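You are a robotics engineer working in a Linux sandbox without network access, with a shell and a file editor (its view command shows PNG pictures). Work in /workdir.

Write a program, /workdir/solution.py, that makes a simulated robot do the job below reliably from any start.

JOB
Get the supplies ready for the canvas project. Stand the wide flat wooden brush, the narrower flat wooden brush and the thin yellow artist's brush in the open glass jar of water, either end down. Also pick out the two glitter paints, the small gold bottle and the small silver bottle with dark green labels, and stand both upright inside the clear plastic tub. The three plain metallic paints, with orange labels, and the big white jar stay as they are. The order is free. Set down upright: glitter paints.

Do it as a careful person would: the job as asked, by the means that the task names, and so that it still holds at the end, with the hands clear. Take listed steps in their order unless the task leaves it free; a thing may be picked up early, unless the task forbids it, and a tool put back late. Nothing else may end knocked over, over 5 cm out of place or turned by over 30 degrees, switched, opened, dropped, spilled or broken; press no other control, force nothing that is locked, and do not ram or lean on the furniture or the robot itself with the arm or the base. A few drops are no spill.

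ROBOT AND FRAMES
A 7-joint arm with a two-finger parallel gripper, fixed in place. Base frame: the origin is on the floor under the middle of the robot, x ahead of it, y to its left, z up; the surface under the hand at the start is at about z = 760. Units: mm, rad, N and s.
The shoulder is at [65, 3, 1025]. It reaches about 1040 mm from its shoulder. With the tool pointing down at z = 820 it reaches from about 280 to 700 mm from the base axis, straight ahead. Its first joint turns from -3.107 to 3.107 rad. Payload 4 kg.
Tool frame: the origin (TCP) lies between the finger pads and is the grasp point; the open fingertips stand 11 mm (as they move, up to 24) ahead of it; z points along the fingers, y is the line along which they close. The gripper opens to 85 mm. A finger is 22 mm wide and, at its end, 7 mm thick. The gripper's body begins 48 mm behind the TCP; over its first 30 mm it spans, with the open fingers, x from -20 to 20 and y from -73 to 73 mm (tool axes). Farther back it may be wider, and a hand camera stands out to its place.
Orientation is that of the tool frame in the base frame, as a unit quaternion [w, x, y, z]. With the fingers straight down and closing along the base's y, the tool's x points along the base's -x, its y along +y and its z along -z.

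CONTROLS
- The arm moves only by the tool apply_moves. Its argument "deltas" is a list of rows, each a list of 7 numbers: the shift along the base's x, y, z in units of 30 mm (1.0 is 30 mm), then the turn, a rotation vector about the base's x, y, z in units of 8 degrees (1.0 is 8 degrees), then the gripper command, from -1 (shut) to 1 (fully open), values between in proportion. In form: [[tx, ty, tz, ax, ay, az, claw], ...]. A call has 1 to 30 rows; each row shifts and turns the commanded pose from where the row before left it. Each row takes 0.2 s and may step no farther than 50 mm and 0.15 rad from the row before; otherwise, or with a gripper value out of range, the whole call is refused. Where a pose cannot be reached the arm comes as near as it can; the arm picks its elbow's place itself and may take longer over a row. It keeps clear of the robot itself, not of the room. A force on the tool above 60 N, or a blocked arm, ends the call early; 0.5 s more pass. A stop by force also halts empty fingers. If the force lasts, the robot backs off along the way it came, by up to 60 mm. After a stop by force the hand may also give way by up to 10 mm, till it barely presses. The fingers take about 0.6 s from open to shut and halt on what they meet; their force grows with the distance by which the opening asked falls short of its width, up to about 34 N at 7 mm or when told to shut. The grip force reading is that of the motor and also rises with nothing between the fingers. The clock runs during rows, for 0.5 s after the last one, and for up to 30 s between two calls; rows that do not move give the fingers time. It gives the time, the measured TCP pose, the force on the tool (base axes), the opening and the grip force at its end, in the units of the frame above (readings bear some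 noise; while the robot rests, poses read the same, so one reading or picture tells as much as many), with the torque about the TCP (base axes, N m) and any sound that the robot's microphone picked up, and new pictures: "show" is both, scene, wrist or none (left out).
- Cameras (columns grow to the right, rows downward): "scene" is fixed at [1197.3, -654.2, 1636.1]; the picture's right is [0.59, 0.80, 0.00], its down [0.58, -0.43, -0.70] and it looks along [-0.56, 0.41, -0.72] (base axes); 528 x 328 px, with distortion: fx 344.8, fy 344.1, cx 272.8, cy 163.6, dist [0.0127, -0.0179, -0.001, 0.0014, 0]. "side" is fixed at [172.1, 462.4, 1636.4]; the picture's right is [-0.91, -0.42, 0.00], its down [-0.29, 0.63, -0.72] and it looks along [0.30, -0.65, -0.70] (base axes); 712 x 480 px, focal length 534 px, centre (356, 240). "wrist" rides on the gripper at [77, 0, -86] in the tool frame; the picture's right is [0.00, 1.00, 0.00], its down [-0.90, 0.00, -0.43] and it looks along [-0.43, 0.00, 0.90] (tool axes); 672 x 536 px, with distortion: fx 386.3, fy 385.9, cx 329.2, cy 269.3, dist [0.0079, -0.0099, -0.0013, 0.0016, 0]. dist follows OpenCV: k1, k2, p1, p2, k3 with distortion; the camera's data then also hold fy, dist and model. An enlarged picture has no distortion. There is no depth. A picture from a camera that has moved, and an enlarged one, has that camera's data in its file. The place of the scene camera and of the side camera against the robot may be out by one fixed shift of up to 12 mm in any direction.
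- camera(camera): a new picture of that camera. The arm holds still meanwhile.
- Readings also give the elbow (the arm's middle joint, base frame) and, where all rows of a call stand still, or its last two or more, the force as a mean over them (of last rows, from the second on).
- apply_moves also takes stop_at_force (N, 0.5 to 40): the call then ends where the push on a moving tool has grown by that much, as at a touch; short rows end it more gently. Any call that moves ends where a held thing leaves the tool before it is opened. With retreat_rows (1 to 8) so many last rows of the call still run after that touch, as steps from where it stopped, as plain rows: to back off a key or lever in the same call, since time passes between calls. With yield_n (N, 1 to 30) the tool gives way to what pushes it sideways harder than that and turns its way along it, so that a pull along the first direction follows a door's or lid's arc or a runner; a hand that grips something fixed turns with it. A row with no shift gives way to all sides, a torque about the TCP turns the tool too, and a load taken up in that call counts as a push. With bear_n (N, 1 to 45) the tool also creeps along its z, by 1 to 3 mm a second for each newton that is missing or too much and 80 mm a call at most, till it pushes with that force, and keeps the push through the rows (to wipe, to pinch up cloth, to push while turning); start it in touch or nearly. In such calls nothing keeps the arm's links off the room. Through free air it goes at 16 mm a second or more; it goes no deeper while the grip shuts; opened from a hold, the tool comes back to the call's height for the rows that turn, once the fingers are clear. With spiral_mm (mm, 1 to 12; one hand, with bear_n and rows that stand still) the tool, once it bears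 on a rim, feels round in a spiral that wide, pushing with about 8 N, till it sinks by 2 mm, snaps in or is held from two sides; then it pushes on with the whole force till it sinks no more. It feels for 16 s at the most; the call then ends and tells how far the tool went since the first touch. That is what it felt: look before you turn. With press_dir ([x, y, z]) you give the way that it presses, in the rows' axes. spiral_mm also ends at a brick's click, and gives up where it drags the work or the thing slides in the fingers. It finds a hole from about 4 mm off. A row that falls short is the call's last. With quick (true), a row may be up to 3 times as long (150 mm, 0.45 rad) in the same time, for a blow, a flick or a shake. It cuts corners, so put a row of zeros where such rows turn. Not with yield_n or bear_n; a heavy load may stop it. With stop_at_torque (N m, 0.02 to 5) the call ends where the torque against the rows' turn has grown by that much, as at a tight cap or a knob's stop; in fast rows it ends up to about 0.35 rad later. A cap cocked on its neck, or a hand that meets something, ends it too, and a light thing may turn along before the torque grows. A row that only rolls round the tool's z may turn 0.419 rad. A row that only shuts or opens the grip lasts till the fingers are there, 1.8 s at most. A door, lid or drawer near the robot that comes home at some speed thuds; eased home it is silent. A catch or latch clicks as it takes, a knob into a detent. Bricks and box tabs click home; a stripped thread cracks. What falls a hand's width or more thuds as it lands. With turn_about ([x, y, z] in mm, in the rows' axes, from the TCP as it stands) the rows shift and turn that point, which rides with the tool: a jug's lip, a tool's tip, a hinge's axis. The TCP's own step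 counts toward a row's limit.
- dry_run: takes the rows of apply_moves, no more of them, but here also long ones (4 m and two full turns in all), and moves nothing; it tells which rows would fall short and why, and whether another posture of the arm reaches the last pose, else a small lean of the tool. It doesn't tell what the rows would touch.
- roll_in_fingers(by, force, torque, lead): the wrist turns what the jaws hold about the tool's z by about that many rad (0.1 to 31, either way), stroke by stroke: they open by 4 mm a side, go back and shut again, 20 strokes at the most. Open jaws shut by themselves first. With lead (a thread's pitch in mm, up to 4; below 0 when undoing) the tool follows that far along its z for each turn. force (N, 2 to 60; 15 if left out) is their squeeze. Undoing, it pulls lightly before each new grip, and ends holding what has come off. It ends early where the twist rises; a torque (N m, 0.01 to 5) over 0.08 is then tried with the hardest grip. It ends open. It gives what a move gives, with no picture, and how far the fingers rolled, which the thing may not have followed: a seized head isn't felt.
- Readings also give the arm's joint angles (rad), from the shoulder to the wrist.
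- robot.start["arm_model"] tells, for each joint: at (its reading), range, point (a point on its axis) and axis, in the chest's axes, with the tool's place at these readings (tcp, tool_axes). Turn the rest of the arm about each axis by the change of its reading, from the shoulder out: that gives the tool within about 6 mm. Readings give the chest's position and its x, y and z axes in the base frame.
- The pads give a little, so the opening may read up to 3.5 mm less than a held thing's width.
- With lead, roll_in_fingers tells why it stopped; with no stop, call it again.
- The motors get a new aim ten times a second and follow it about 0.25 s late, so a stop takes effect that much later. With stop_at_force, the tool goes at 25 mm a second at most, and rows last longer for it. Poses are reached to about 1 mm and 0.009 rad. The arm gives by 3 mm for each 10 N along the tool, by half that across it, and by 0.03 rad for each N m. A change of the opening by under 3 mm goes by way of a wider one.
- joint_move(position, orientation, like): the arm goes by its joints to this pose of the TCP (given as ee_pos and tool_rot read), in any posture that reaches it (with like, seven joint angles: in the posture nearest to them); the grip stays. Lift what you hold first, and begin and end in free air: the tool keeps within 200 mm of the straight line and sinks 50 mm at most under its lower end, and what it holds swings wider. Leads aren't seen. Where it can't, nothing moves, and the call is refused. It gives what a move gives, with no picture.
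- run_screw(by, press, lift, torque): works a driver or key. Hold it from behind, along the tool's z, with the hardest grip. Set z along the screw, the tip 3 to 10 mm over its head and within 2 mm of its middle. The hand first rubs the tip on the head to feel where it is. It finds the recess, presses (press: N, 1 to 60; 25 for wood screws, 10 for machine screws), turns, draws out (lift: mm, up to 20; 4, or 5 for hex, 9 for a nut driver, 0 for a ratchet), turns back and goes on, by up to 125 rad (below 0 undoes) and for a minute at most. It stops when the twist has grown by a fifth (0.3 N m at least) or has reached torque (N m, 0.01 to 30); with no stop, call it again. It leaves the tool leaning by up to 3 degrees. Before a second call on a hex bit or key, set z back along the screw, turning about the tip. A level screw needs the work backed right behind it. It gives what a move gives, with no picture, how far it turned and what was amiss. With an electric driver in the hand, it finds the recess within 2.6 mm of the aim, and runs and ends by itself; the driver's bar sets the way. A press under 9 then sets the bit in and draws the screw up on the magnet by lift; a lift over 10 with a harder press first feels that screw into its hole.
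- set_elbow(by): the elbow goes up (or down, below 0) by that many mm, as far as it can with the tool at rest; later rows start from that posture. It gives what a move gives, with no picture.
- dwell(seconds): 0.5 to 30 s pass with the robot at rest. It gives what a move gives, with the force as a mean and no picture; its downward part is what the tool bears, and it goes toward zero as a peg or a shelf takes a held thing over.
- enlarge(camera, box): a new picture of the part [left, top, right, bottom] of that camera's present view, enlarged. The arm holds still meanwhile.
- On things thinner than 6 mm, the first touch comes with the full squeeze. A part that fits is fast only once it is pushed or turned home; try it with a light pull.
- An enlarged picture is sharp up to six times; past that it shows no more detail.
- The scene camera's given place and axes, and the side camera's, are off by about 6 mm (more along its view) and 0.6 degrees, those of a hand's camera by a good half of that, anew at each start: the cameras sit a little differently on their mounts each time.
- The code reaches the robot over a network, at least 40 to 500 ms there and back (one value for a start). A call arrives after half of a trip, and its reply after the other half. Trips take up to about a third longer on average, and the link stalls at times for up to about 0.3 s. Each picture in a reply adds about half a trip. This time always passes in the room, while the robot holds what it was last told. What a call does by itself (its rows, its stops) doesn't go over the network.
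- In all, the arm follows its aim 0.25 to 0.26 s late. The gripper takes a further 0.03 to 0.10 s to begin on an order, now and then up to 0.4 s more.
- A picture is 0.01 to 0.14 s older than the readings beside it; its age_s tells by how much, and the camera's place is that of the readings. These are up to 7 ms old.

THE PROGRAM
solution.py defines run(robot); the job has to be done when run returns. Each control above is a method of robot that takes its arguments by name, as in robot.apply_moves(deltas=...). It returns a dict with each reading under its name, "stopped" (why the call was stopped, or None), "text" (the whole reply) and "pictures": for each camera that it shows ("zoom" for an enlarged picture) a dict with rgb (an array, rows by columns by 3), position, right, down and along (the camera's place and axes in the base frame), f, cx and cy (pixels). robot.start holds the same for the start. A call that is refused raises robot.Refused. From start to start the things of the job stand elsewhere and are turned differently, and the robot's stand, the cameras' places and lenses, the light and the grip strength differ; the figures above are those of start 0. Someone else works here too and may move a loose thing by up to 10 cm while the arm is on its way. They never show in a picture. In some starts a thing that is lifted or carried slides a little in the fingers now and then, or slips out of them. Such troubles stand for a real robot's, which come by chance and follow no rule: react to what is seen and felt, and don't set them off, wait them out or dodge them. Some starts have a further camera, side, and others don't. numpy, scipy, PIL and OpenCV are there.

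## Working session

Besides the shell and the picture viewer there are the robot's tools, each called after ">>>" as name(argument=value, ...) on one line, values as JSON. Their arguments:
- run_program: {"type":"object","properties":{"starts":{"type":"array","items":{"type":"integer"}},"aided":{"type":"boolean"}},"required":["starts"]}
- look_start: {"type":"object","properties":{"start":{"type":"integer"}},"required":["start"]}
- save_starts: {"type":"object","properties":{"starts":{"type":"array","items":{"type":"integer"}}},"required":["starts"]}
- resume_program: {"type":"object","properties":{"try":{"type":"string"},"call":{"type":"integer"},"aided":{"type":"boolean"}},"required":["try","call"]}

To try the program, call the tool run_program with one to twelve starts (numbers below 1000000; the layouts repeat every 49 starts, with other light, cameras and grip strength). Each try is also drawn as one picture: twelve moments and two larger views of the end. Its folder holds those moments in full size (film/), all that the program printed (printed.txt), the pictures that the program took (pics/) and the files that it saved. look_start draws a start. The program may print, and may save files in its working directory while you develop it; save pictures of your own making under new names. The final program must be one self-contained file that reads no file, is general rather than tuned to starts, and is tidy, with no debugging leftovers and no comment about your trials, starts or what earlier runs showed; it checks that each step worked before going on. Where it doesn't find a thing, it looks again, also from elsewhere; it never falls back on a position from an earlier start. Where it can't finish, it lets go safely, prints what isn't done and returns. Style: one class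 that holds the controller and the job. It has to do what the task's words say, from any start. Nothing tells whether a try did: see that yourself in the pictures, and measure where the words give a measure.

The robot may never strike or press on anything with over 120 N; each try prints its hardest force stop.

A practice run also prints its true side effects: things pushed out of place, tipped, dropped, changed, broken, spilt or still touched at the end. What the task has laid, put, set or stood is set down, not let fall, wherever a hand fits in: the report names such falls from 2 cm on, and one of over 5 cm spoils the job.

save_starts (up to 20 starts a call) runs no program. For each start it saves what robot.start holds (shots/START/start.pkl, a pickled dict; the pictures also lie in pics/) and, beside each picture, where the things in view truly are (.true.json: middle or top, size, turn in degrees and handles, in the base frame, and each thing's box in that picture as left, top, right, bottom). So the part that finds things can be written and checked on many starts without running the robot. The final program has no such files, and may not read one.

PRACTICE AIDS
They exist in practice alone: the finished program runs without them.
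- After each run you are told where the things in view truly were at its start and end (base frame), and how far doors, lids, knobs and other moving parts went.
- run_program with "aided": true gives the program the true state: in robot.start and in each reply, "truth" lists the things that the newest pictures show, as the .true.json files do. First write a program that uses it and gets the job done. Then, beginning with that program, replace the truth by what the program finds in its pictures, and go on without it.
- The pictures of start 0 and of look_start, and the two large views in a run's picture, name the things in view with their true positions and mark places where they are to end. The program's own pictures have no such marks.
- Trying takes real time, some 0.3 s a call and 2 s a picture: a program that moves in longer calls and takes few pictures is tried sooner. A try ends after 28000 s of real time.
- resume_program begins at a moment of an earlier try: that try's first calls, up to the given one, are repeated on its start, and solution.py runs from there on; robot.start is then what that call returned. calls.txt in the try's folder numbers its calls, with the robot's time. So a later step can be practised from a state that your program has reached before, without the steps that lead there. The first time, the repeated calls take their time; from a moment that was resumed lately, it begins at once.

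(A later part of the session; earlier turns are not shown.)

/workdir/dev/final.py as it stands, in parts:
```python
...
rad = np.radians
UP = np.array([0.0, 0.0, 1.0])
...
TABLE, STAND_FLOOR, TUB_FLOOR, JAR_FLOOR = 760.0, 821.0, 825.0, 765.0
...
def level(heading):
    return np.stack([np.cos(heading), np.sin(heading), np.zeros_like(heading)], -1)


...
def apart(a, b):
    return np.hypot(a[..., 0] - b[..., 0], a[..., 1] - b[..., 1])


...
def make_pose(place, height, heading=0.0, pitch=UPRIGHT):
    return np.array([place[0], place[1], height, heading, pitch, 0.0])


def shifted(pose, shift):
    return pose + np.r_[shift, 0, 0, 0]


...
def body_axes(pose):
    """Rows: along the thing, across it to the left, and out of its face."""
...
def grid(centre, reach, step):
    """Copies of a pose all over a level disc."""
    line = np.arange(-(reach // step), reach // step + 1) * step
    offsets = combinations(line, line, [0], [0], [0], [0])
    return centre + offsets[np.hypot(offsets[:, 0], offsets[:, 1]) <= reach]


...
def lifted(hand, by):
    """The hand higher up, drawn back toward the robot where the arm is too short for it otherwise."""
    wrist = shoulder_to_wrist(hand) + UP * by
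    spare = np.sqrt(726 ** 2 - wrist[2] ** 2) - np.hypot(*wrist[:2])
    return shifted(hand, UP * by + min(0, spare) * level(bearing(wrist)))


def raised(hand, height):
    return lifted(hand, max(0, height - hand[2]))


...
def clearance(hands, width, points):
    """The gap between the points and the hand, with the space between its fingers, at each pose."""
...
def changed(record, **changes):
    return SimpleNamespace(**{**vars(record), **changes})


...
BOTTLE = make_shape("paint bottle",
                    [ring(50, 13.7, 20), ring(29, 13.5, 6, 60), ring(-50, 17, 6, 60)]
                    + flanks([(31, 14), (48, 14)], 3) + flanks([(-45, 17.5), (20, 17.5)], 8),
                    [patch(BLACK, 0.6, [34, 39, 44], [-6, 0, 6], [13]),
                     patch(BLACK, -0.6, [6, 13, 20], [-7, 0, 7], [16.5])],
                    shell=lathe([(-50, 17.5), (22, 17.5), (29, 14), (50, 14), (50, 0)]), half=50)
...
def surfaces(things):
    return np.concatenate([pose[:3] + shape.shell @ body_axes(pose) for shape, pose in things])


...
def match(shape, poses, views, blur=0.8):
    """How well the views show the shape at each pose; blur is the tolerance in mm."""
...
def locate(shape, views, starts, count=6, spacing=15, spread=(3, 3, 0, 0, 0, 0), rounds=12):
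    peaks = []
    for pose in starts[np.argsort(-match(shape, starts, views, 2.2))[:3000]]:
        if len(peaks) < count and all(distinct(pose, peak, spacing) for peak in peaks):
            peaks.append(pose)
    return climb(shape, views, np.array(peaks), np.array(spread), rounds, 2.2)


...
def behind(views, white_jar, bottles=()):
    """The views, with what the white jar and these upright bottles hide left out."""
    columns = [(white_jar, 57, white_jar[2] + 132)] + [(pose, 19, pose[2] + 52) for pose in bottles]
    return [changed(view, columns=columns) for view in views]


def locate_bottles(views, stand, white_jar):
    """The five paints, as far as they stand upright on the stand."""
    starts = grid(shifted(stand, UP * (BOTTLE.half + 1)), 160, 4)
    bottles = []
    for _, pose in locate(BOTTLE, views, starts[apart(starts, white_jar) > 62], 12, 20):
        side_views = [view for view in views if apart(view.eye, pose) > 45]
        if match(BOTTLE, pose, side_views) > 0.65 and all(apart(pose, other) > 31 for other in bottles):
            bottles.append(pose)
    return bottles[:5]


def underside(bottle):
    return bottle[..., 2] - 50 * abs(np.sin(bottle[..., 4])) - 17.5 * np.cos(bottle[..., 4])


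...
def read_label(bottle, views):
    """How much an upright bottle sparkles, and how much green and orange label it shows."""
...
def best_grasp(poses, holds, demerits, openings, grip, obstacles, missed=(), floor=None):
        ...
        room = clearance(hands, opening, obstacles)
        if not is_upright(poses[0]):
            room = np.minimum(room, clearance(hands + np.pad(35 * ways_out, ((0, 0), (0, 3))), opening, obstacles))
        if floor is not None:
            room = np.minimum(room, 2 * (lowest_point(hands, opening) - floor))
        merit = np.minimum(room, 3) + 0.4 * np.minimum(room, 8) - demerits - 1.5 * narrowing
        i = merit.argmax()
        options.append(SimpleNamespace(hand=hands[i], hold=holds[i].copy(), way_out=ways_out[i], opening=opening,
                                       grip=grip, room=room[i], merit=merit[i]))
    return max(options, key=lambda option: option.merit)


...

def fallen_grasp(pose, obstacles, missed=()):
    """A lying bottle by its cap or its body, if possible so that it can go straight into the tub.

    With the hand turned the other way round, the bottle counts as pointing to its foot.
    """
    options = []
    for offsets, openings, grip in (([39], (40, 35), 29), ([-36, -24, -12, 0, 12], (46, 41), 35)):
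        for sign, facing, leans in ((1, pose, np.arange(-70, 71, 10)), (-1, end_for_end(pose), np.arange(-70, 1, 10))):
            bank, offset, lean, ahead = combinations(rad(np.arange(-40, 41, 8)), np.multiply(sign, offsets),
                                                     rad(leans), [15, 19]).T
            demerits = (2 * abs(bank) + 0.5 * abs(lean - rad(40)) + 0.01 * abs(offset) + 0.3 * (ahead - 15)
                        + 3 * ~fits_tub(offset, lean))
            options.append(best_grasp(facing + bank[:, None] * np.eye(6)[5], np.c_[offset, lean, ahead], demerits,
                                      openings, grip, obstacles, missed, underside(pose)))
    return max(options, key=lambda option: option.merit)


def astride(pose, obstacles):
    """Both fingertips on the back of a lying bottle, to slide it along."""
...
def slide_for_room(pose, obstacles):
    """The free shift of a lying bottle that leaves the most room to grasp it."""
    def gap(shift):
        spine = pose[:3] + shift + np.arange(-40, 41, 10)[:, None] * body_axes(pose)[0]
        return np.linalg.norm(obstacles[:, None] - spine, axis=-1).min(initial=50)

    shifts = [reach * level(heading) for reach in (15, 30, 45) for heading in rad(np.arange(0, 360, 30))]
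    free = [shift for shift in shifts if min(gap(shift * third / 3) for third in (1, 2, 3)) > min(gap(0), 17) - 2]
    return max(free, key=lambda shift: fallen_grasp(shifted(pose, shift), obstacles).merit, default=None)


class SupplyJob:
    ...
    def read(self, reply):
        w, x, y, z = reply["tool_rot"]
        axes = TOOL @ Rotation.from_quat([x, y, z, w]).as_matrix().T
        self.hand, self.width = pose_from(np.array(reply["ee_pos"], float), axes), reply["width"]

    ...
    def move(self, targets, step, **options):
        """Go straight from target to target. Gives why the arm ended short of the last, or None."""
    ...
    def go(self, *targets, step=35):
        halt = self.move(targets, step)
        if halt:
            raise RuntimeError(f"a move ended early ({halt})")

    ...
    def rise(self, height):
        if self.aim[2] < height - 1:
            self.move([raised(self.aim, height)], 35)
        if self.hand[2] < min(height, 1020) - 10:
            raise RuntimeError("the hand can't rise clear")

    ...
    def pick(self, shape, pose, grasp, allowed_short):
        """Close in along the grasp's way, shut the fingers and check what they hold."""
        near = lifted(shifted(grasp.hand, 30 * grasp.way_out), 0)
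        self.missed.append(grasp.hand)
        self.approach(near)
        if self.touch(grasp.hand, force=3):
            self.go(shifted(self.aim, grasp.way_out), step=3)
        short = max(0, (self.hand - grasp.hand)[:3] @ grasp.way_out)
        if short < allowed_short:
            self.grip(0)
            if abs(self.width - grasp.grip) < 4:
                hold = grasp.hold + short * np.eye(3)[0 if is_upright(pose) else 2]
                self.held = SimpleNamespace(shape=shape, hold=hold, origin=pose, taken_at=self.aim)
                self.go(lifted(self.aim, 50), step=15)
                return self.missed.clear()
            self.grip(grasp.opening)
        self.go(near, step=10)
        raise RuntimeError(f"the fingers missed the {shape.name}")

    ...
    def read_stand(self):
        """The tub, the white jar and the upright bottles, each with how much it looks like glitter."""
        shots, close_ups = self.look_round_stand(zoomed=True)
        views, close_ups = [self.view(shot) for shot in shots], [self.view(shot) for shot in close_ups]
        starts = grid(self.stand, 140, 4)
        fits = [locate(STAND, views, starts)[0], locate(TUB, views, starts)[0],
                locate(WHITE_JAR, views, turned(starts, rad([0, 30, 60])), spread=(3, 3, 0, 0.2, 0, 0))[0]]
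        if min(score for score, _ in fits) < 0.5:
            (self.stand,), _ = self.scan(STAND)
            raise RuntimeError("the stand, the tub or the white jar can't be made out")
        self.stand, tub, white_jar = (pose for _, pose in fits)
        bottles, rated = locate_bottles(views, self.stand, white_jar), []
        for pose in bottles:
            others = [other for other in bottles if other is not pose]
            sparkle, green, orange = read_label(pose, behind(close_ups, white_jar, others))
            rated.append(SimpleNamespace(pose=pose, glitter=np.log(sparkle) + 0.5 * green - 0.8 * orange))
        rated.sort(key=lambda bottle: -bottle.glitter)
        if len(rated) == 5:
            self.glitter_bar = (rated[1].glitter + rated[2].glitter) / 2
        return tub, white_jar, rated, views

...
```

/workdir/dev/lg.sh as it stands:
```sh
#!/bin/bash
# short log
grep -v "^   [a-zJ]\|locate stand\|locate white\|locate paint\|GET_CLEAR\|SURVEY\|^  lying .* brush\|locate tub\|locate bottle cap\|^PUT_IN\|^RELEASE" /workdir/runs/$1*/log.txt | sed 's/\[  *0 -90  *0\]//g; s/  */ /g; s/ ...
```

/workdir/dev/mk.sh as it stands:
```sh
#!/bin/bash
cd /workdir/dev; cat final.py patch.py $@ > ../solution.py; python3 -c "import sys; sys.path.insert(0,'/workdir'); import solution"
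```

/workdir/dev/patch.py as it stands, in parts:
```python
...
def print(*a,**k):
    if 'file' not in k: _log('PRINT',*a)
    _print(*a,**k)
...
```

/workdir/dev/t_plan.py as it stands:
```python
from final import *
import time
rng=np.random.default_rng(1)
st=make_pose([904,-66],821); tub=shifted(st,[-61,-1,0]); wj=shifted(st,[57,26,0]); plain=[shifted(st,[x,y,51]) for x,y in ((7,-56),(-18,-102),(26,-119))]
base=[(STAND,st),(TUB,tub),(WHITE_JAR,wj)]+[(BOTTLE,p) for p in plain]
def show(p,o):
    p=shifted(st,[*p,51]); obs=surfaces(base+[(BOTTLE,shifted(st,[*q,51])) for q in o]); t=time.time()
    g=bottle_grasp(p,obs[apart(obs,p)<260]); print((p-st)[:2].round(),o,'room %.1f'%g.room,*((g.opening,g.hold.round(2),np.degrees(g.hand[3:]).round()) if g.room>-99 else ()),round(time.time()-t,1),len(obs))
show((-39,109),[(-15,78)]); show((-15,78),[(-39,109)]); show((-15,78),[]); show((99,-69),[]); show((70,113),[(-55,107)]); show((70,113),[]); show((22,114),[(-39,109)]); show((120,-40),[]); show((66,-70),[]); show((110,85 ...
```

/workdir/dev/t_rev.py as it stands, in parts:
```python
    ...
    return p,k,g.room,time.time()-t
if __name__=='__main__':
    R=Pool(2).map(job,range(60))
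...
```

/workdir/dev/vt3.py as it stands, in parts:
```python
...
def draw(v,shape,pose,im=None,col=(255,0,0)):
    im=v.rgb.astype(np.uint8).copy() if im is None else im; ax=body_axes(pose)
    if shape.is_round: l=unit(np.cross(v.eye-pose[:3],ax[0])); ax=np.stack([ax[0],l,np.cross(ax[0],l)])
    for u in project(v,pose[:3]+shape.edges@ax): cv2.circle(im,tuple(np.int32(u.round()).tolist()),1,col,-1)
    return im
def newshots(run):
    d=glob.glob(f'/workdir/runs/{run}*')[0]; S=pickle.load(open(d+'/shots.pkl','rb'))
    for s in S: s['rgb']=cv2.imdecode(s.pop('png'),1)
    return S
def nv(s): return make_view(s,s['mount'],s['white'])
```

```bash
cd /workdir; dev/lg.sh 024_start1046 150 | grep -v "lying fallen\|settle"; echo; dev/lg.sh 024_start1031 150 | grep "FALLEN\|PICK\|DRAG\|SET_AS"; echo;  dev/lg.sh 024_start1055 150 | grep "FALLEN\|PICK\|DRAG\|SET_AS"; grep -h -B3 "rise clear" runs/024*/log.txt | sed 's/  */ /g' | cut -c1-200; grep -c "DRY FAIL" runs/024*/log.txt
```

```text
 locate water jar [378.3 -53,760,] [0.94, 0.94, 0.94, 0.34, 0.33, 0.32, 0.27]
STAND tub [843.6 -67.7] wj [962.7 -40.9] bar -4.77 [865,42.] -3.31 [890,11.] -3.76 [911,-123.] -5.78 [930,-187.] -5.78 [886,-169.] -6.38
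PICK bottle [865.4 42.1 872,] room 7.7 open 38 hold [39,0.87 13,] hand [858.8 47.2 921,] [-37 -40 0]
DROP INJECTED row 1
PRINT Setback: the bottle slipped out of the fingers
STAND tub [843.7 -67.7] wj [962.9 -41,] bar -4.77 [890,10.] -3.74 [930,-186.] -5.53 [911,-123.] -5.74 [886,-169.] -6.32
FALLEN [937.9 58.2 839.5] [20 -4 0]
PICK bottle [889.8 10.1 872,] room 8.7 open 38 hold [39,0.96 13,] hand [882.5 12,921.6] [-14 -35 0]
DROP INJECTED row 0
PRINT Setback: the bottle slipped out of the fingers
STAND tub [842.5 -69.1] wj [962.6 -40.9] bar -4.77 [930,-186.] -5.34 [911,-123.] -5.74 [886,-169.] -6.41
FALLEN [938.2 64.9 839.9] [3 -3 0]
 locate fallen bottle [938.5 65,839.9] [3 -3 0] [1.54, 1.54]
PICK bottle [938.2 64.9 839.9] [3 -3 0] room 3.8 open 41 hold [-36,-0.52 15,] hand [894.1 64.5 850.5] [8 -33 -10]
PRINT Setback: the fingers missed the bottle
STAND tub [842.5 -68.8] wj [962.5 -40.6] bar -4.77 [911,-123.] -5.76 [930,-186.] -5.96 [886,-169.] -6.41
FALLEN [938.2 65.1 840.1] [3 -3 0]
 locate fallen bottle [938.8 65.3 840.1] [3 -3 0] [1.56, 1.56]
PICK bottle [938.2 65.1 840.1] [3 -3 0] room 3.4 open 41 hold [-24,-0.52 15,] hand [906,65.3 851.2] [8 -33 -10]
PRINT Setback: the fingers missed the bottle
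STAND tub [842.4 -69.2] wj [962.5 -41,] bar -4.77 [911,-123.] -5.75 [930,-186.] -5.98 [886,-169.] -6.36
FALLEN [938.3 64.9 840,] [3 -3 0]
 locate fallen bottle [939.1 65.2 840,] [3 -3 0] [1.52, 1.52]
PICK bottle [938.3 64.9 840,] [3 -3 0] room 2.6 open 41 hold [-12,-0.52 19,] hand [915.8 66,855.1] [8 -33 -10]
SET_ASIDE real 881
STAND tub [842.5 -69,] wj [962.2 -40.6] bar -4.77 [911,-123.] -5.67 [930,-186.] -6.09 [886,-169.] -6.32
FALLEN [556,47.5 779.9] [267 4 0]
 locate fallen bottle [557.4 46.3 779.9] [265 4 0] [1.05, 1.05]
PICK bottle [556,47.5 779.9] [267 4 0] room 16.7 open 46 hold [12,0.7 15,] hand [555.1 25.1 789.7] [-93 44 0]
STAND tub [842.7 -69,] wj [962.5 -40.7] bar -4.77 [871,-71.] -3.47 [911,-123.] -5.41 [930,-186.] -5.96 [886,-169.] -6.30
FALLEN [849.5 47.1 840.4] [96 -3 0]
 locate fallen bottle [849.1 47.7 840.4] [95 -3 0] [1.24, 1.24]
PICK bottle [849.5 47.1 840.4] [96 -3 0] room 8.9 open 46 hold [0,0.17 15,] hand [845.3 48.5 854.8] [93 6 -16]
SET_ASIDE real 1389
 DRY FAIL [552.9 44.7 794.8] [-94 10 0]
 DRY FAIL [552.9 44.7 794.8] [-94 10 0]
STAND tub [829.5 -63.1] wj [962.6 -40.8] bar -4.77 [862,-76.] -3.47 [930,-186.] -5.56 [911,-123.] -6.20 [886,-169.] -6.37
FALLEN [556.8 48.2 781.7] [268 -10 0]
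 locate fallen bottle [560.4 45.6 781.7] [267 -10 0] [0.79, 0.7]
PICK bottle [556.8 48.2 781.7] [268 -10 0] room 33.9 open 46 hold [12,0.7 15,] hand [556.2 28.8 796.6] [-92 30 0]
STAND tub [829.5 -63.1] wj [962.6 -40.8] bar -4.77 [862,-76.] -3.44 [930,-186.] -5.78 [911,-123.] -6.10 [886,-169.] -6.38
FALLEN
PRINT Setback: a glitter paint can't be seen
STAND tub [829.5 -63,] wj [962.5 -40.8] bar -4.86 [862,-76.] -3.45 [807,-51.] -4.14 [930,-186.] -5.57 [911,-123.] -6.24 [886,-169.] -6.35
PRINT Done.
END real 2209

PICK bottle [849.9 147.4 872,] room 15.6 open 38 hold [39,1.05 13,] hand [843.5 146.3 922.3] [10 -30 0]
PICK bottle [854.7 118.5 872,] room 8.3 open 38 hold [39,1.05 13,] hand [848.3 117.6 922.3] [8 -30 0]
FALLEN
PICK bottle [1001.9 -34,872,] room 3.5 open 38 hold [42,0.52 17,] hand [988.4 -39.8 922.5] [23 -60 0]
FALLEN [925.5 156.8 839.5] [52 -4 0]
PICK bottle [925.5 156.8 839.5] [52 -4 0] room 2.6 open 46 hold [0,-0.17 19,] hand [915,159.3 855.1] [58 -13 -33]
SET_ASIDE real 1026
FALLEN [527.3 16.3 780.6] [273 1 0]
PICK bottle [527.3 16.3 780.6] [273 1 0] room 13.1 open 46 hold [12,0.7 15,] hand [528.4 -5.5 791.6] [-87 41 0]

PICK bottle [678.1 -544.6 872,] room 8.1 open 38 hold [39,0.79 13,] hand [677.1 -535.4 920.2] [-84 -45 0]
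FALLEN [762.1 -437.1 776.6] [188 0 0]
PICK bottle [673.5 -583.8 872,] room 8.1 open 38 hold [39,0.87 13,] hand [670.8 -575.9 921,] [-71 -40 0]
FALLEN [762.1 -437.2 777.1] [188 0 0]
PICK bottle [675.5 -581.2 872,] room 7.5 open 38 hold [39,0.96 13,] hand [671.3 -575,921.6] [-56 -35 0]
FALLEN [761.8 -437.2 777.2] [188 0 0]
PICK bottle [675.8 -577.5 872,] room 8.1 open 38 hold [39,0.87 13,] hand [673,-569.6 921,] [-71 -40 0]
FALLEN [762.1 -437,776.8] [188 0 0]
PICK bottle [762.1 -437,776.8] [188 0 0] room 8.2 open 46 hold [0,0.35 15,] hand [756.8 -435.8 790.8] [-169 20 9]
SET_ASIDE real 1060
FALLEN [375.6 -384,779.1] [223 2 0]
PICK bottle [375.6 -384,779.1] [223 2 0] room 14.1 open 46 hold [12,0.7 15,] hand [359.3 -398.8 789.8] [-137 42 0]
PRINT Setback: the paint bottle slipped out of the fingers
GET_CLEAR real 373
 mv [ 841.7 88.5 1080. ] [ 6 -30 0] err [ -0.8 0.1 -111.7] q [ 0.2 0.9 0.3 0.9 -0.3 0.9 0.1] w 0.0 g 23.1 t 254.8 stopped in row 1: the held thing left the tool; th
PRINT While getting clear: the hand can't rise clear
--
PRINT Setback: the paint bottle slipped out of the fingers
GET_CLEAR real 322
 mv [ 858.6 48.8 1080. ] [-42 -65 0] err [ 1.8 -1.5 -111.5] q [ 0.7 1.1 0.7 1.1 0.7 0.7 -1.7] w 0.0 g 35.7 t 202.2 stopped in row 2: the held thing left the tool; th
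PRINT While getting clear: the hand can't rise clear
--
PRINT Setback: the paint bottle slipped out of the fingers
GET_CLEAR real 649
 mv [ 665. -569.6 1080. ] [-56 -35 0] err [ 5.5 -4.4 -107.5] q [-0.6 1. 0.5 0.7 -0.3 0.9 -0.1] w 0.0 g 17.2 t 444.1 stopped in row 1: the held thing left the tool; th
PRINT While getting clear: the hand can't rise clear
runs/024_start1031/log.txt:0
runs/024_start1032/log.txt:0
runs/024_start1046/log.txt:2
runs/024_start1048/log.txt:0
runs/024_start1052/log.txt:0
runs/024_start1053/log.txt:0
runs/024_start1055/log.txt:0
runs/024_start1058/log.txt:0
```

```bash
cd /workdir; grep -A5 "^PICK.*\[938" runs/024_start1046/log.txt | sed 's/  */ /g' | cut -c1-190; grep -A8 "^PICK.*\[849" runs/024_start1046/log.txt | sed 's/  */ /g' | cut -c1-190; grep -n "locate paint bottle\|^STAND" runs/024_start1046/log.txt | tail -4 | cut -c1-150; grep -B12 "locate paint bottle" runs/024_start1046/log.txt | grep shot | tail -8 | tr '\n' ' '
```

```text
PICK paint bottle [938.2 64.9 839.9] [ 3 -3 0] room 3.8 open 41 hold [-36. -0.52 15. ] hand [894.1 64.5 850.5] [ 8 -33 -10]
 mv [877.6 67.2 875.4] [ 8 -33 -10] err [0.5 0.2 0.4] q [ 0.3 1. 0.5 0.9 -0.3 0.7 0.1] w 41.0 g 0.1 t 381.9 {'stop_at_force': 6} 
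 mv [894.1 64.5 850.5] [ 8 -33 -10] err [-2.5 -0.5 4.9] q [ 0.3 1.1 0.5 0.8 -0.3 0.7 0.1] w 40.6 g 0.1 t 384.6 {'stop_at_force': 3} stopped in row 10: the force on the tool changed b
 mv [891.1 64.1 856.2] [ 8 -33 -10] err [-0.7 1. -0.1] q [ 0.3 1.1 0.5 0.9 -0.3 0.7 0.1] w 40.6 g 0.1 t 385.5 
 mv [877.6 67.2 875.4] [ 8 -33 -10] err [-1. 1.3 -0.9] q [ 0.3 1. 0.5 0.9 -0.3 0.7 0.1] w 40.7 g 0.0 t 386.8 
PRINT Setback: the fingers missed the paint bottle
--
PICK paint bottle [938.2 65.1 840.1] [ 3 -3 0] room 3.4 open 41 hold [-24. -0.52 15. ] hand [906. 65.3 851.2] [ 8 -33 -10]
 mv [889.4 68. 876.1] [ 8 -33 -10] err [-0.1 -0.1 -0.4] q [ 0.3 1.1 0.5 0.8 -0.3 0.7 0.1] w 40.9 g 0.1 t 500.7 {'stop_at_force': 6} 
 mv [906. 65.3 851.2] [ 8 -33 -10] err [-2.5 -1.2 2.9] q [ 0.3 1.1 0.5 0.8 -0.3 0.7 0.1] w 40.9 g 0.1 t 503.7 {'stop_at_force': 3} stopped in row 11: the force on the tool changed b
 mv [902.9 64.2 854.9] [ 8 -33 -10] err [ 0.5 0.4 -0.4] q [ 0.3 1.1 0.5 0.8 -0.3 0.7 0.1] w 40.5 g 0.1 t 504.6 
 mv [889.4 68. 876.1] [ 8 -33 -10] err [-0.4 1.4 -0.1] q [ 0.3 1.1 0.5 0.8 -0.3 0.7 0.1] w 40.8 g 0.0 t 505.8 
PRINT Setback: the fingers missed the paint bottle
--
PICK paint bottle [938.3 64.9 840. ] [ 3 -3 0] room 2.6 open 41 hold [-12. -0.52 19. ] hand [915.8 66. 855.1] [ 8 -33 -10]
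 mv [899.2 68.7 879.9] [ 8 -33 -10] err [-0.3 0.6 -0.2] q [ 0.3 1.1 0.5 0.8 -0.3 0.7 0.1] w 41.3 g 0.0 t 615.9 {'stop_at_force': 6} 
 mv [915.8 66. 855.1] [ 8 -33 -10] err [ 0.9 -0.3 0.5] q [ 0.3 1.2 0.5 0.7 -0.3 0.8 0.1] w 41.3 g 0.3 t 619.0 {'stop_at_force': 3} stopped in row 10: the force on the tool changed b
 mv [916.1 65.8 856.4] [ 8 -33 -9] err [-1.1 0.1 -0.4] q [ 0.3 1.2 0.5 0.7 -0.3 0.8 0.1] w 41.3 g 0.0 t 619.9 
 mv [916.1 65.8 856.4] [ 8 -33 -9] err [-0.1 0.9 -0.3] q [ 0.3 1.2 0.5 0.7 -0.3 0.8 0.1] w 34.5 g 30.9 t 621.2 
 mv [916.1 65.8 906.4] [ 8 -33 -9] err [-0.2 0.5 0.2] q [ 0.3 1.1 0.5 0.6 -0.3 0.9 0.1] w 34.5 g 30.7 t 622.6 
PICK paint bottle [849.5 47.1 840.4] [96 -3 0] room 8.9 open 46 hold [ 0. 0.17 15. ] hand [845.3 48.5 854.8] [ 93 6 -16]
 mv [836.8 51.3 883.4] [ 93 6 -16] err [-0.1 0.4 -0.1] q [ 0.2 1.1 0.3 0.5 -0.2 1.2 1.6] w 46.1 g 0.1 t 928.8 {'stop_at_force': 6} 
 mv [845.3 48.5 854.8] [ 93 6 -16] err [-0.1 -0.4 -0.4] q [ 0.2 1.2 0.3 0.5 -0.2 1.2 1.6] w 46.1 g 0.0 t 931.5 {'stop_at_force': 3} 
 mv [845.3 48.5 854.8] [ 93 6 -16] err [-0.1 -0.2 -0.5] q [ 0.2 1.2 0.3 0.5 -0.2 1.2 1.6] w 33.4 g 30.7 t 932.8 
 mv [845.3 48.5 904.8] [ 93 6 -16] err [-0.6 0.3 0.5] q [ 0.2 1.2 0.3 0.4 -0.2 1.3 1.6] w 33.4 g 30.1 t 934.2 
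SET_ASIDE real 1389
 mv [ 781.1 41.4 1080. ] [ 93 6 -16] err [-1.7 0.3 -0.7] q [ 0.2 0.9 0.3 0.3 -0.1 1.6 1.6] w 33.4 g 30.1 t 936.1 
 DRY FAIL [552.9 44.7 794.8] [-94 10 0]
 JM REFUSED [ 553. 45. 1080.] [ 0.09 0.2 0. 1.3 0. 1.3 -1.73] it found no way there; nothing moved
607:  locate paint bottle [ 885.9 -168.9  872. ] [  0 -90   0] [1.15, 1.05, 0.9, 0.87, 0.61, 0.49, 0.48]
612:STAND tub [829.5 -63.1] wj [962.6 -40.8] bar -4.77 [862. -76.] -3.44 [ 930. -186.] -5.78 [ 911. -123.] -6.10 [ 886. -169.] -6.38
737:  locate paint bottle [ 885.9 -168.7  872. ] [  0 -90   0] [1.14, 1.04, 0.89, 0.88, 0.65, 0.47, 0.46]
743:STAND tub [829.5 -63. ] wj [962.5 -40.8] bar -4.86 [862. -76.] -3.45 [807. -51.] -4.14 [ 930. -186.] -5.57 [ 911. -123.] -6.24 [ 886. -169.] -6.35
   shot 97    shot 98    shot 99    shot 100    shot 121    shot 122    shot 123    shot 124 
```

```bash
cd /workdir; for f in runs/020*/log.txt runs/023*/log.txt runs/024*/log.txt; do grep "locate paint bottle" $f | tail -1 | sed 's/.*\] \[/[/'; done; cd dev; cat > t_x.py <<'E'
from vt3 import *
S=newshots('024_start1046'); ims=[]
for i in (95,97,99):
    v=nv(S[i]); p=make_pose((806,-51),872); print(i,v.eye.round(),match(BOTTLE,p,[v]),locate(BOTTLE,[v],grid(p,6,2),2,3)[0]); ims.append(cv2.resize(draw(v,BOTTLE,p),None,fx=.8,fy=.8))
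cv2.imwrite('a.png',np.hstack(ims)[...,::-1])
E
python3 t_x.py
```

```text
[1.14, 1.03, 0.91, 0.86, 0.74, 0.49, 0.48]
[1.11, 1.05, 0.9, 0.86, 0.74, 0.47, 0.46]
[1.21, 1.03, 0.98, 0.92, 0.81, 0.48, 0.48]
[1.08, 0.96, 0.94, 0.82, 0.77, 0.49, 0.49]
[1.16, 1.08, 0.96, 0.93, 0.8, 0.49, 0.48]
[1.14, 1.04, 0.96, 0.93, 0.65, 0.51, 0.44]
[1.16, 1.01, 0.97, 0.9, 0.74, 0.49, 0.46]
[1.12, 0.97, 0.96, 0.9, 0.66, 0.47, 0.46]
[1.16, 0.98, 0.96, 0.96, 0.72, 0.48, 0.47]
[0.97, 0.9, 0.78, 0.71, 0.63, 0.42, 0.42]
[1.16, 1.03, 0.98, 0.95, 0.85, 0.52, 0.47]
[1.21, 1.02, 0.98, 0.83, 0.8, 0.51, 0.49]
[1.12, 0.96, 0.92, 0.9, 0.72, 0.48, 0.46]
[1.08, 0.93, 0.9, 0.81, 0.69, 0.5, 0.48]
[1.13, 1.1, 0.92, 0.86, 0.85, 0.48, 0.48]
[1.11, 1.02, 1.01, 0.97, 0.68, 0.51, 0.49]
[1.11, 1.0, 0.98, 0.97, 0.7, 0.51, 0.45]
[1.14, 1.01, 0.97, 0.95, 0.72, 0.49, 0.48]
[1.04, 0.98, 0.97, 0.86, 0.73, 0.46, 0.46]
[1.05, 1.01, 0.97, 0.87, 0.71, 0.48, 0.47]
[1.14, 1.04, 0.89, 0.88, 0.65, 0.47, 0.46]
[1.12, 0.95, 0.92, 0.85, 0.68, 0.47, 0.47]
[1.21, 1.05, 1.01, 0.97, 0.84, 0.49, 0.47]
[1.15, 1.06, 0.98, 0.86, 0.8, 0.5, 0.46]
[1.14, 1.04, 0.98, 0.98, 0.79, 0.53, 0.49]
[1.11, 1.02, 0.98, 0.97, 0.69, 0.49, 0.48]
95 [ 742. -190. 1129.] 1.0264888190571893 (np.float64(1.2119296217157036), array([806.75979042, -49.978304  , 872.        ,   0.        ,
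        -1.57079633,   0.        ]))
97 [ 820.  -60. 1168.] 0.5133013316387176 (np.float64(0.7600051313819229), array([805.19254601, -51.82841112, 872.        ,   0.        ,
        -1.57079633,   0.        ]))
99 [ 764.   78. 1128.] 0.38729136495673744 (np.float64(0.9746317970354276), array([807.04596742, -54.43714534, 872.        ,   0.        ,
        -1.57079633,   0.        ]))
```

```bash
cd /workdir/dev; python3 - <<'E'
s=open('final.py').read()
def rep(a,b):
    global s
    assert s.count(a)==1,(s.count(a),a)
    s=s.replace(a,b)
rep('''def locate_bottles(views, stand, white_jar):
    """The five paints, as far as they stand upright on the stand."""
    starts = grid(shifted(stand, UP * (BOTTLE.half + 1)), 160, 4)
''','''def locate_bottles(views, stand, tub, white_jar):
    """The five paints, as far as they stand upright on the stand or in the tub."""
    starts = grid(stand, 160, 4)
    starts[:, 2] = np.where(apart(starts, tub) < 55, TUB_FLOOR, STAND_FLOOR) + BOTTLE.half + 1
''')
rep('locate_bottles(views, self.stand, white_jar), []','locate_bottles(views, self.stand, tub, white_jar), []')
rep('''        if self.aim[2] < height - 1:
            self.move([raised(self.aim, height)], 35)
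''','''        for _ in range(2):
            if self.aim[2] >= height - 1 or not self.move([raised(self.aim, height)], 35):
                break
''')
open('final.py','w').write(s)
E
cat > t_b3.py <<'E'
from vt3 import *
import re
from multiprocessing import Pool
def job(d):
    run=d.split('/')[-1]; S=newshots(run); L=open(d+'/log.txt').read().split('\n'); out=[]; sh=[]
    for l in L:
        if l.startswith('   shot'): sh.append(int(l.split()[1]))
        if l.startswith('  locate stand'): st=[float(x) for x in re.findall(r'-?\d+\.?\d*',l)[:2]]
        if l.startswith('STAND'):
            n=[float(x) for x in re.findall(r'-?\d+\.?\d*',l)[:4]]; out.append((sh[-6:],st,n))
    txt=''
    for ids,st,n in out[-2:]:
        views=[nv(S[i]) for i in ids[::2]]; cu=[nv(S[i]) for i in ids[1::2]]; tub,wj,st=make_pose(n[:2],821),make_pose(n[2:],821),make_pose(st,821)
        starts = grid(st, 160, 4); starts[:, 2] = np.where(apart(starts, tub) < 55, TUB_FLOOR, STAND_FLOOR) + 51
        r=locate(BOTTLE, views, starts[apart(starts, wj) > 62], 12, 20); B=locate_bottles(views,st,tub,wj)
        sc=[(match(BOTTLE,p,[v for v in views if apart(v.eye,p)>45]),p) for _,p in r]
        false=max([s for s,p in sc if all(apart(p,b)>31 for b in B)],default=0)
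        gl=[]
        for p in B:
            a,g,o=read_label(p,behind(cu,wj,[b for b in B if b is not p])); gl.append(np.log(a)+.5*g-.8*o)
        txt+=' | %d in %s out %.2f false %.2f gl %s'%(len(B),['%.2f'%match(BOTTLE,p,[v for v in views if apart(v.eye,p)>45]) for p in B if p[2]>874],min(match(BOTTLE,p,[v for v in views if apart(v.eye,p)>45]) for p in B if p[2]<874),false,np.round(sorted(gl)[::-1][1:3],1))
    return run+txt.replace("'",'')
if __name__=='__main__':
    for t in Pool(2).imap(job,sorted(glob.glob('/workdir/runs/020*')+glob.glob('/workdir/runs/019*')+glob.glob('/workdir/runs/024_start1046'))): print(t)
E
time python3 t_b3.py
```

```text
019_start1029 | 5 in [1.34] out 0.83 false 0.51 gl [-3.3 -4.6] | 5 in [1.41, 1.30] out 0.88 false 0.49 gl [-3.2 -4.7]
019_start1031 | 5 in [1.29] out 0.90 false 0.51 gl [-4.2 -5.6] | 5 in [1.30, 1.24] out 0.92 false 0.48 gl [-4.4 -5.6]
019_start1032 | 5 in [1.26] out 0.85 false 0.45 gl [-4.1 -5.8] | 5 in [1.31, 1.17] out 0.94 false 0.51 gl [-4.5 -5.7]
019_start1041 | 5 in [1.36] out 0.91 false 0.50 gl [-3.2 -4.3] | 5 in [1.50, 1.24] out 0.93 false 0.51 gl [-3.2 -4.3]
019_start1045 | 5 in [1.47] out 1.00 false 0.45 gl [-3.4 -5.1] | 5 in [1.39, 1.39] out 0.98 false 0.47 gl [-3.3 -5. ]
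019_start1051 | 5 in [1.35] out 0.82 false 0.48 gl [-3.6 -4.9] | 5 in [1.39, 1.10] out 0.89 false 0.50 gl [-3.7 -5. ]
020_start1030 | 5 in [1.30] out 0.86 false 0.50 gl [-4.  -5.7] | 5 in [1.36, 1.17] out 0.87 false 0.49 gl [-4.  -5.4]
020_start1033 | 5 in [1.22] out 0.89 false 0.46 gl [-4.2 -5.8] | 5 in [1.30, 1.03] out 0.89 false 0.48 gl [-4.  -5.7]
020_start1034 | 5 in [1.37] out 0.96 false 0.49 gl [-3.3 -5.1] | 5 in [1.45, 1.32] out 0.92 false 0.49 gl [-3.2 -4.8]
020_start1035 | 5 in [1.26] out 0.77 false 0.50 gl [-3.6 -5.3] | 5 in [1.39, 1.31] out 0.80 false 0.49 gl [-3.5 -5.3]
020_start1036 | 5 in [1.33] out 0.96 false 0.49 gl [-3.4 -5.1] | 5 in [1.41, 1.22] out 0.96 false 0.49 gl [-3.3 -5.1]
020_start1037 | 5 in [1.37, 1.14] out 0.99 false 0.50 gl [-3.2 -5.1] | 5 in [1.29, 1.28] out 0.98 false 0.53 gl [-3.2 -5.1]
020_start1038 | 5 in [1.44] out 0.89 false 0.49 gl [-3.8 -5.3] | 5 in [1.54, 1.30] out 0.89 false 0.49 gl [-3.7 -5.4]
020_start1039 | 5 in [1.32] out 0.88 false 0.47 gl [-3.5 -5.2] | 5 in [1.40, 1.22] out 0.89 false 0.47 gl [-3.5 -5.1]
020_start1040 | 5 in [1.42] out 0.93 false 0.48 gl [-3.7 -5.3] | 5 in [1.44, 1.28] out 0.95 false 0.48 gl [-3.5 -5.3]
020_start1042 | 5 in [1.09] out 0.72 false 0.45 gl [-4.3 -5.9] | 4 in [1.17, 0.87] out 0.82 false 0.64 gl [-4.2 -5.8]
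020_start1043 | 5 in [1.41] out 0.98 false 0.48 gl [-3.6 -4.7] | 5 in [1.40, 1.45] out 0.96 false 0.51 gl [-3.5 -5. ]
020_start1044 | 5 in [1.48] out 0.87 false 0.48 gl [-3.3 -5.1] | 5 in [1.58, 1.27] out 0.84 false 0.51 gl [-3.3 -5.1]
024_start1046 | 5 in [1.43, 1.06] out 0.89 false 0.49 gl [-4.2 -5.8] | 5 in [1.47, 1.07] out 0.87 false 0.47 gl [-4.1 -5.5]
real	1m12.245s
user	2m1.523s
sys	0m6.365s
```

```bash
cd /workdir/dev; python3 - <<'E'
s=open('final.py').read()
def rep(a,b):
    global s
    assert s.count(a)==1,(s.count(a),a)
    s=s.replace(a,b)
rep('side_views) > 0.65','side_views) > 0.6')
rep('''                                       grip=grip, room=room[i], merit=merit[i]))''','''                                       grip=grip, room=room[i], merit=merit[i], slant=np.zeros(3)))''')
rep('''def fallen_grasp(pose''','''def gap_round(bottle, obstacles):
    spine = bottle[:3] + np.arange(-40, 41, 10)[:, None] * body_axes(bottle)[0]
    return np.linalg.norm(obstacles[:, None] - spine, axis=-1).min(initial=50) - 17.5


def slant_of_lift(pose, grasp, obstacles):
    """The level shift that keeps a lying bottle, as it is lifted, clear of what overhangs it."""
    def room(slant):
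        steps = [slant * min(1, rise / 50) + UP * rise for rise in (20, 35, 50, 65)]
        hands = np.array([shifted(grasp.hand, step) for step in steps])
        gaps = [gap_round(shifted(pose, step), obstacles) for step in steps]
        return min(5, *gaps, *clearance(hands, grasp.grip, obstacles))

    return max((reach * level(heading) for reach in (0, 15, 30) for heading in rad(np.arange(0, 360, 45))), key=room)


def fallen_grasp(pose''')
rep('''                                      openings, grip, obstacles, missed, underside(pose)))
    return max(options, key=lambda option: option.merit)
''','''                                      openings, grip, obstacles, missed, underside(pose)))
    grasp = max(options, key=lambda option: option.merit)
    return grasp if grasp.room < 0 else changed(grasp, slant=slant_of_lift(pose, grasp, obstacles))
''')
rep('''    def gap(shift):
        spine = pose[:3] + shift + np.arange(-40, 41, 10)[:, None] * body_axes(pose)[0]
        return np.linalg.norm(obstacles[:, None] - spine, axis=-1).min(initial=50)

''','''    least = min(gap_round(pose, obstacles), 0) - 2.5
''')
rep('''    free = [shift for shift in shifts if min(gap(shift * third / 3) for third in (1, 2, 3)) > min(gap(0), 17) - 2]
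''','''    free = [shift for shift in shifts
            if all(gap_round(shifted(pose, shift * third / 3), obstacles) > least for third in (1, 2, 3))]
''')
rep('''                self.go(lifted(self.aim, 50), step=15)
''','''                self.go(lifted(shifted(self.aim, grasp.slant), 50), step=15)
''')
open('final.py','w').write(s)
E
cat > t_sl.py <<'E'
exec(open('t_plan.py').read().split('def show')[0])
obs=surfaces(base)
P=lambda p:'%s %s'%(p[:3].round(),np.degrees(p[3:]).round())
for x,y,h in ((849.5,49,96),(822,17,196),(811,1,207),(811,1,27),(992,44,7),(992,44,187),(834,42,164),(922,34,44),(939,55,6),(843,-67,30),(843,-67,200),(843,-67,100)):
    pose=make_pose([x,y],838.5,rad(h),0)
    if x==843: pose[2]=852; pose[4]=rad(-15)
    o=obs[apart(obs,pose)<260]; t=time.time(); g=fallen_grasp(pose,o); print((x,y,h),'room %.1f'%g.room,*((g.hold.round(2),P(g.hand),g.slant.round()) if g.room>-99 else ''),round(time.time()-t,1),end=' ')
    if g.room<0:
        a=astride(pose,o); sh=slide_for_room(pose,o); print('| astride %.1f'%a.room,P(a.hand) if a.room>-99 else '',None if sh is None else (sh.round(),round(fallen_grasp(shifted(pose,sh),o).room,1)),round(time.time()-t),end='')
    print()
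E
python3 t_sl.py
```

```text
(849.5, 49, 96) room 7.0 [ 0.  0. 15.] [845.  49. 853.] [ 96.   0. -16.] [ 0. 30.  0.] 2.0 
(822, 17, 196) room 1.2 [-39.    -1.22  15.  ] [771.   2. 844.] [ -5. -69.  22.] [-21.  21.   0.] 4.8 
(811, 1, 207) room -2.3 [39.    0.87 19.  ] [762. -20. 850.] [-135.   47.   24.] [0. 0. 0.] 3.7 | astride 0.6 [832.  29. 873.] [-149.    9.   24.] (array([-39.,  22.,   0.]), np.float64(7.5)) 129
(811, 1, 27) room -1.7 [39.  0. 19.] [840.  30. 853.] [ 27.   0. -40.] [0. 0. 0.] 3.1 | astride 4.4 [756. -12. 869.] [ 62. -52. -42.] (array([-45.,   0.,   0.]), np.float64(5.3)) 89
(992, 44, 7) room -11.9 [-36.    -1.05  15.  ] [943.  40. 846.] [ 33. -56. -30.] [0. 0. 0.] 1.2 | astride -3.5 [936.  51. 869.] [ 42. -52. -42.] (array([ 0., 45.,  0.]), np.float64(3.7)) 32
(992, 44, 187) room -7.3 [39.   0.7 19. ] [940.  45. 851.] [-149.   33.   39.] [0. 0. 0.] 1.0 | astride -6.4 [987.  58. 871.] [-147.   44.   35.] (array([-39.,  22.,   0.]), np.float64(3.4)) 39
(834, 42, 164) room 3.1 [12.   0.7 15. ] [813.  46. 850.] [157.  40. -10.] [11. 11.  0.] 3.7 
(922, 34, 44) room -2.7 [39.   -0.35 19.  ] [939.  63. 854.] [ 55. -17. -34.] [0. 0. 0.] 1.0 | astride -0.4 [890.  24. 873.] [ 63. -36. -30.] (array([-39.,  22.,   0.]), np.float64(5.4)) 17
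(939, 55, 6) room 4.1 [-36.    -0.52  19.  ] [893.  55. 854.] [ 15. -29. -18.] [0. 0. 0.] 2.3 
(843, -67, 30) room 3.1 [12.   -0.17 15.  ] [848. -64. 869.] [ 30. -25.  -0.] [ 11. -11.   0.] 4.7 
(843, -67, 200) room 1.8 [39.    0.52 19.  ] [803. -82. 880.] [-160.   15.    0.] [ -0. -15.   0.] 5.4 
(843, -67, 100) room -3.3 [39.    0.52 19.  ] [831. -26. 880.] [ 92.  14. -16.] [0. 0. 0.] 3.0 | astride 5.0 [834. -78. 887.] [ 89.  23. -17.] (array([-15.,   0.,   0.]), np.float64(-6.2)) 11
```

```bash
cd /workdir/dev; cp final.py final_v6.py; bash mk.sh; tail -2 ../solution.py
```

```text
    finally: pickle.dump(_shots,open('shots.pkl','wb')); _log('END real %.0f'%(time.time()-_t0))
CAP_S=4500; DROPS={}; DROP_P=0.8; DROP_AT={True:(30,230),False:(20,900)}; SKIP=SKIP_PAINT=False
```

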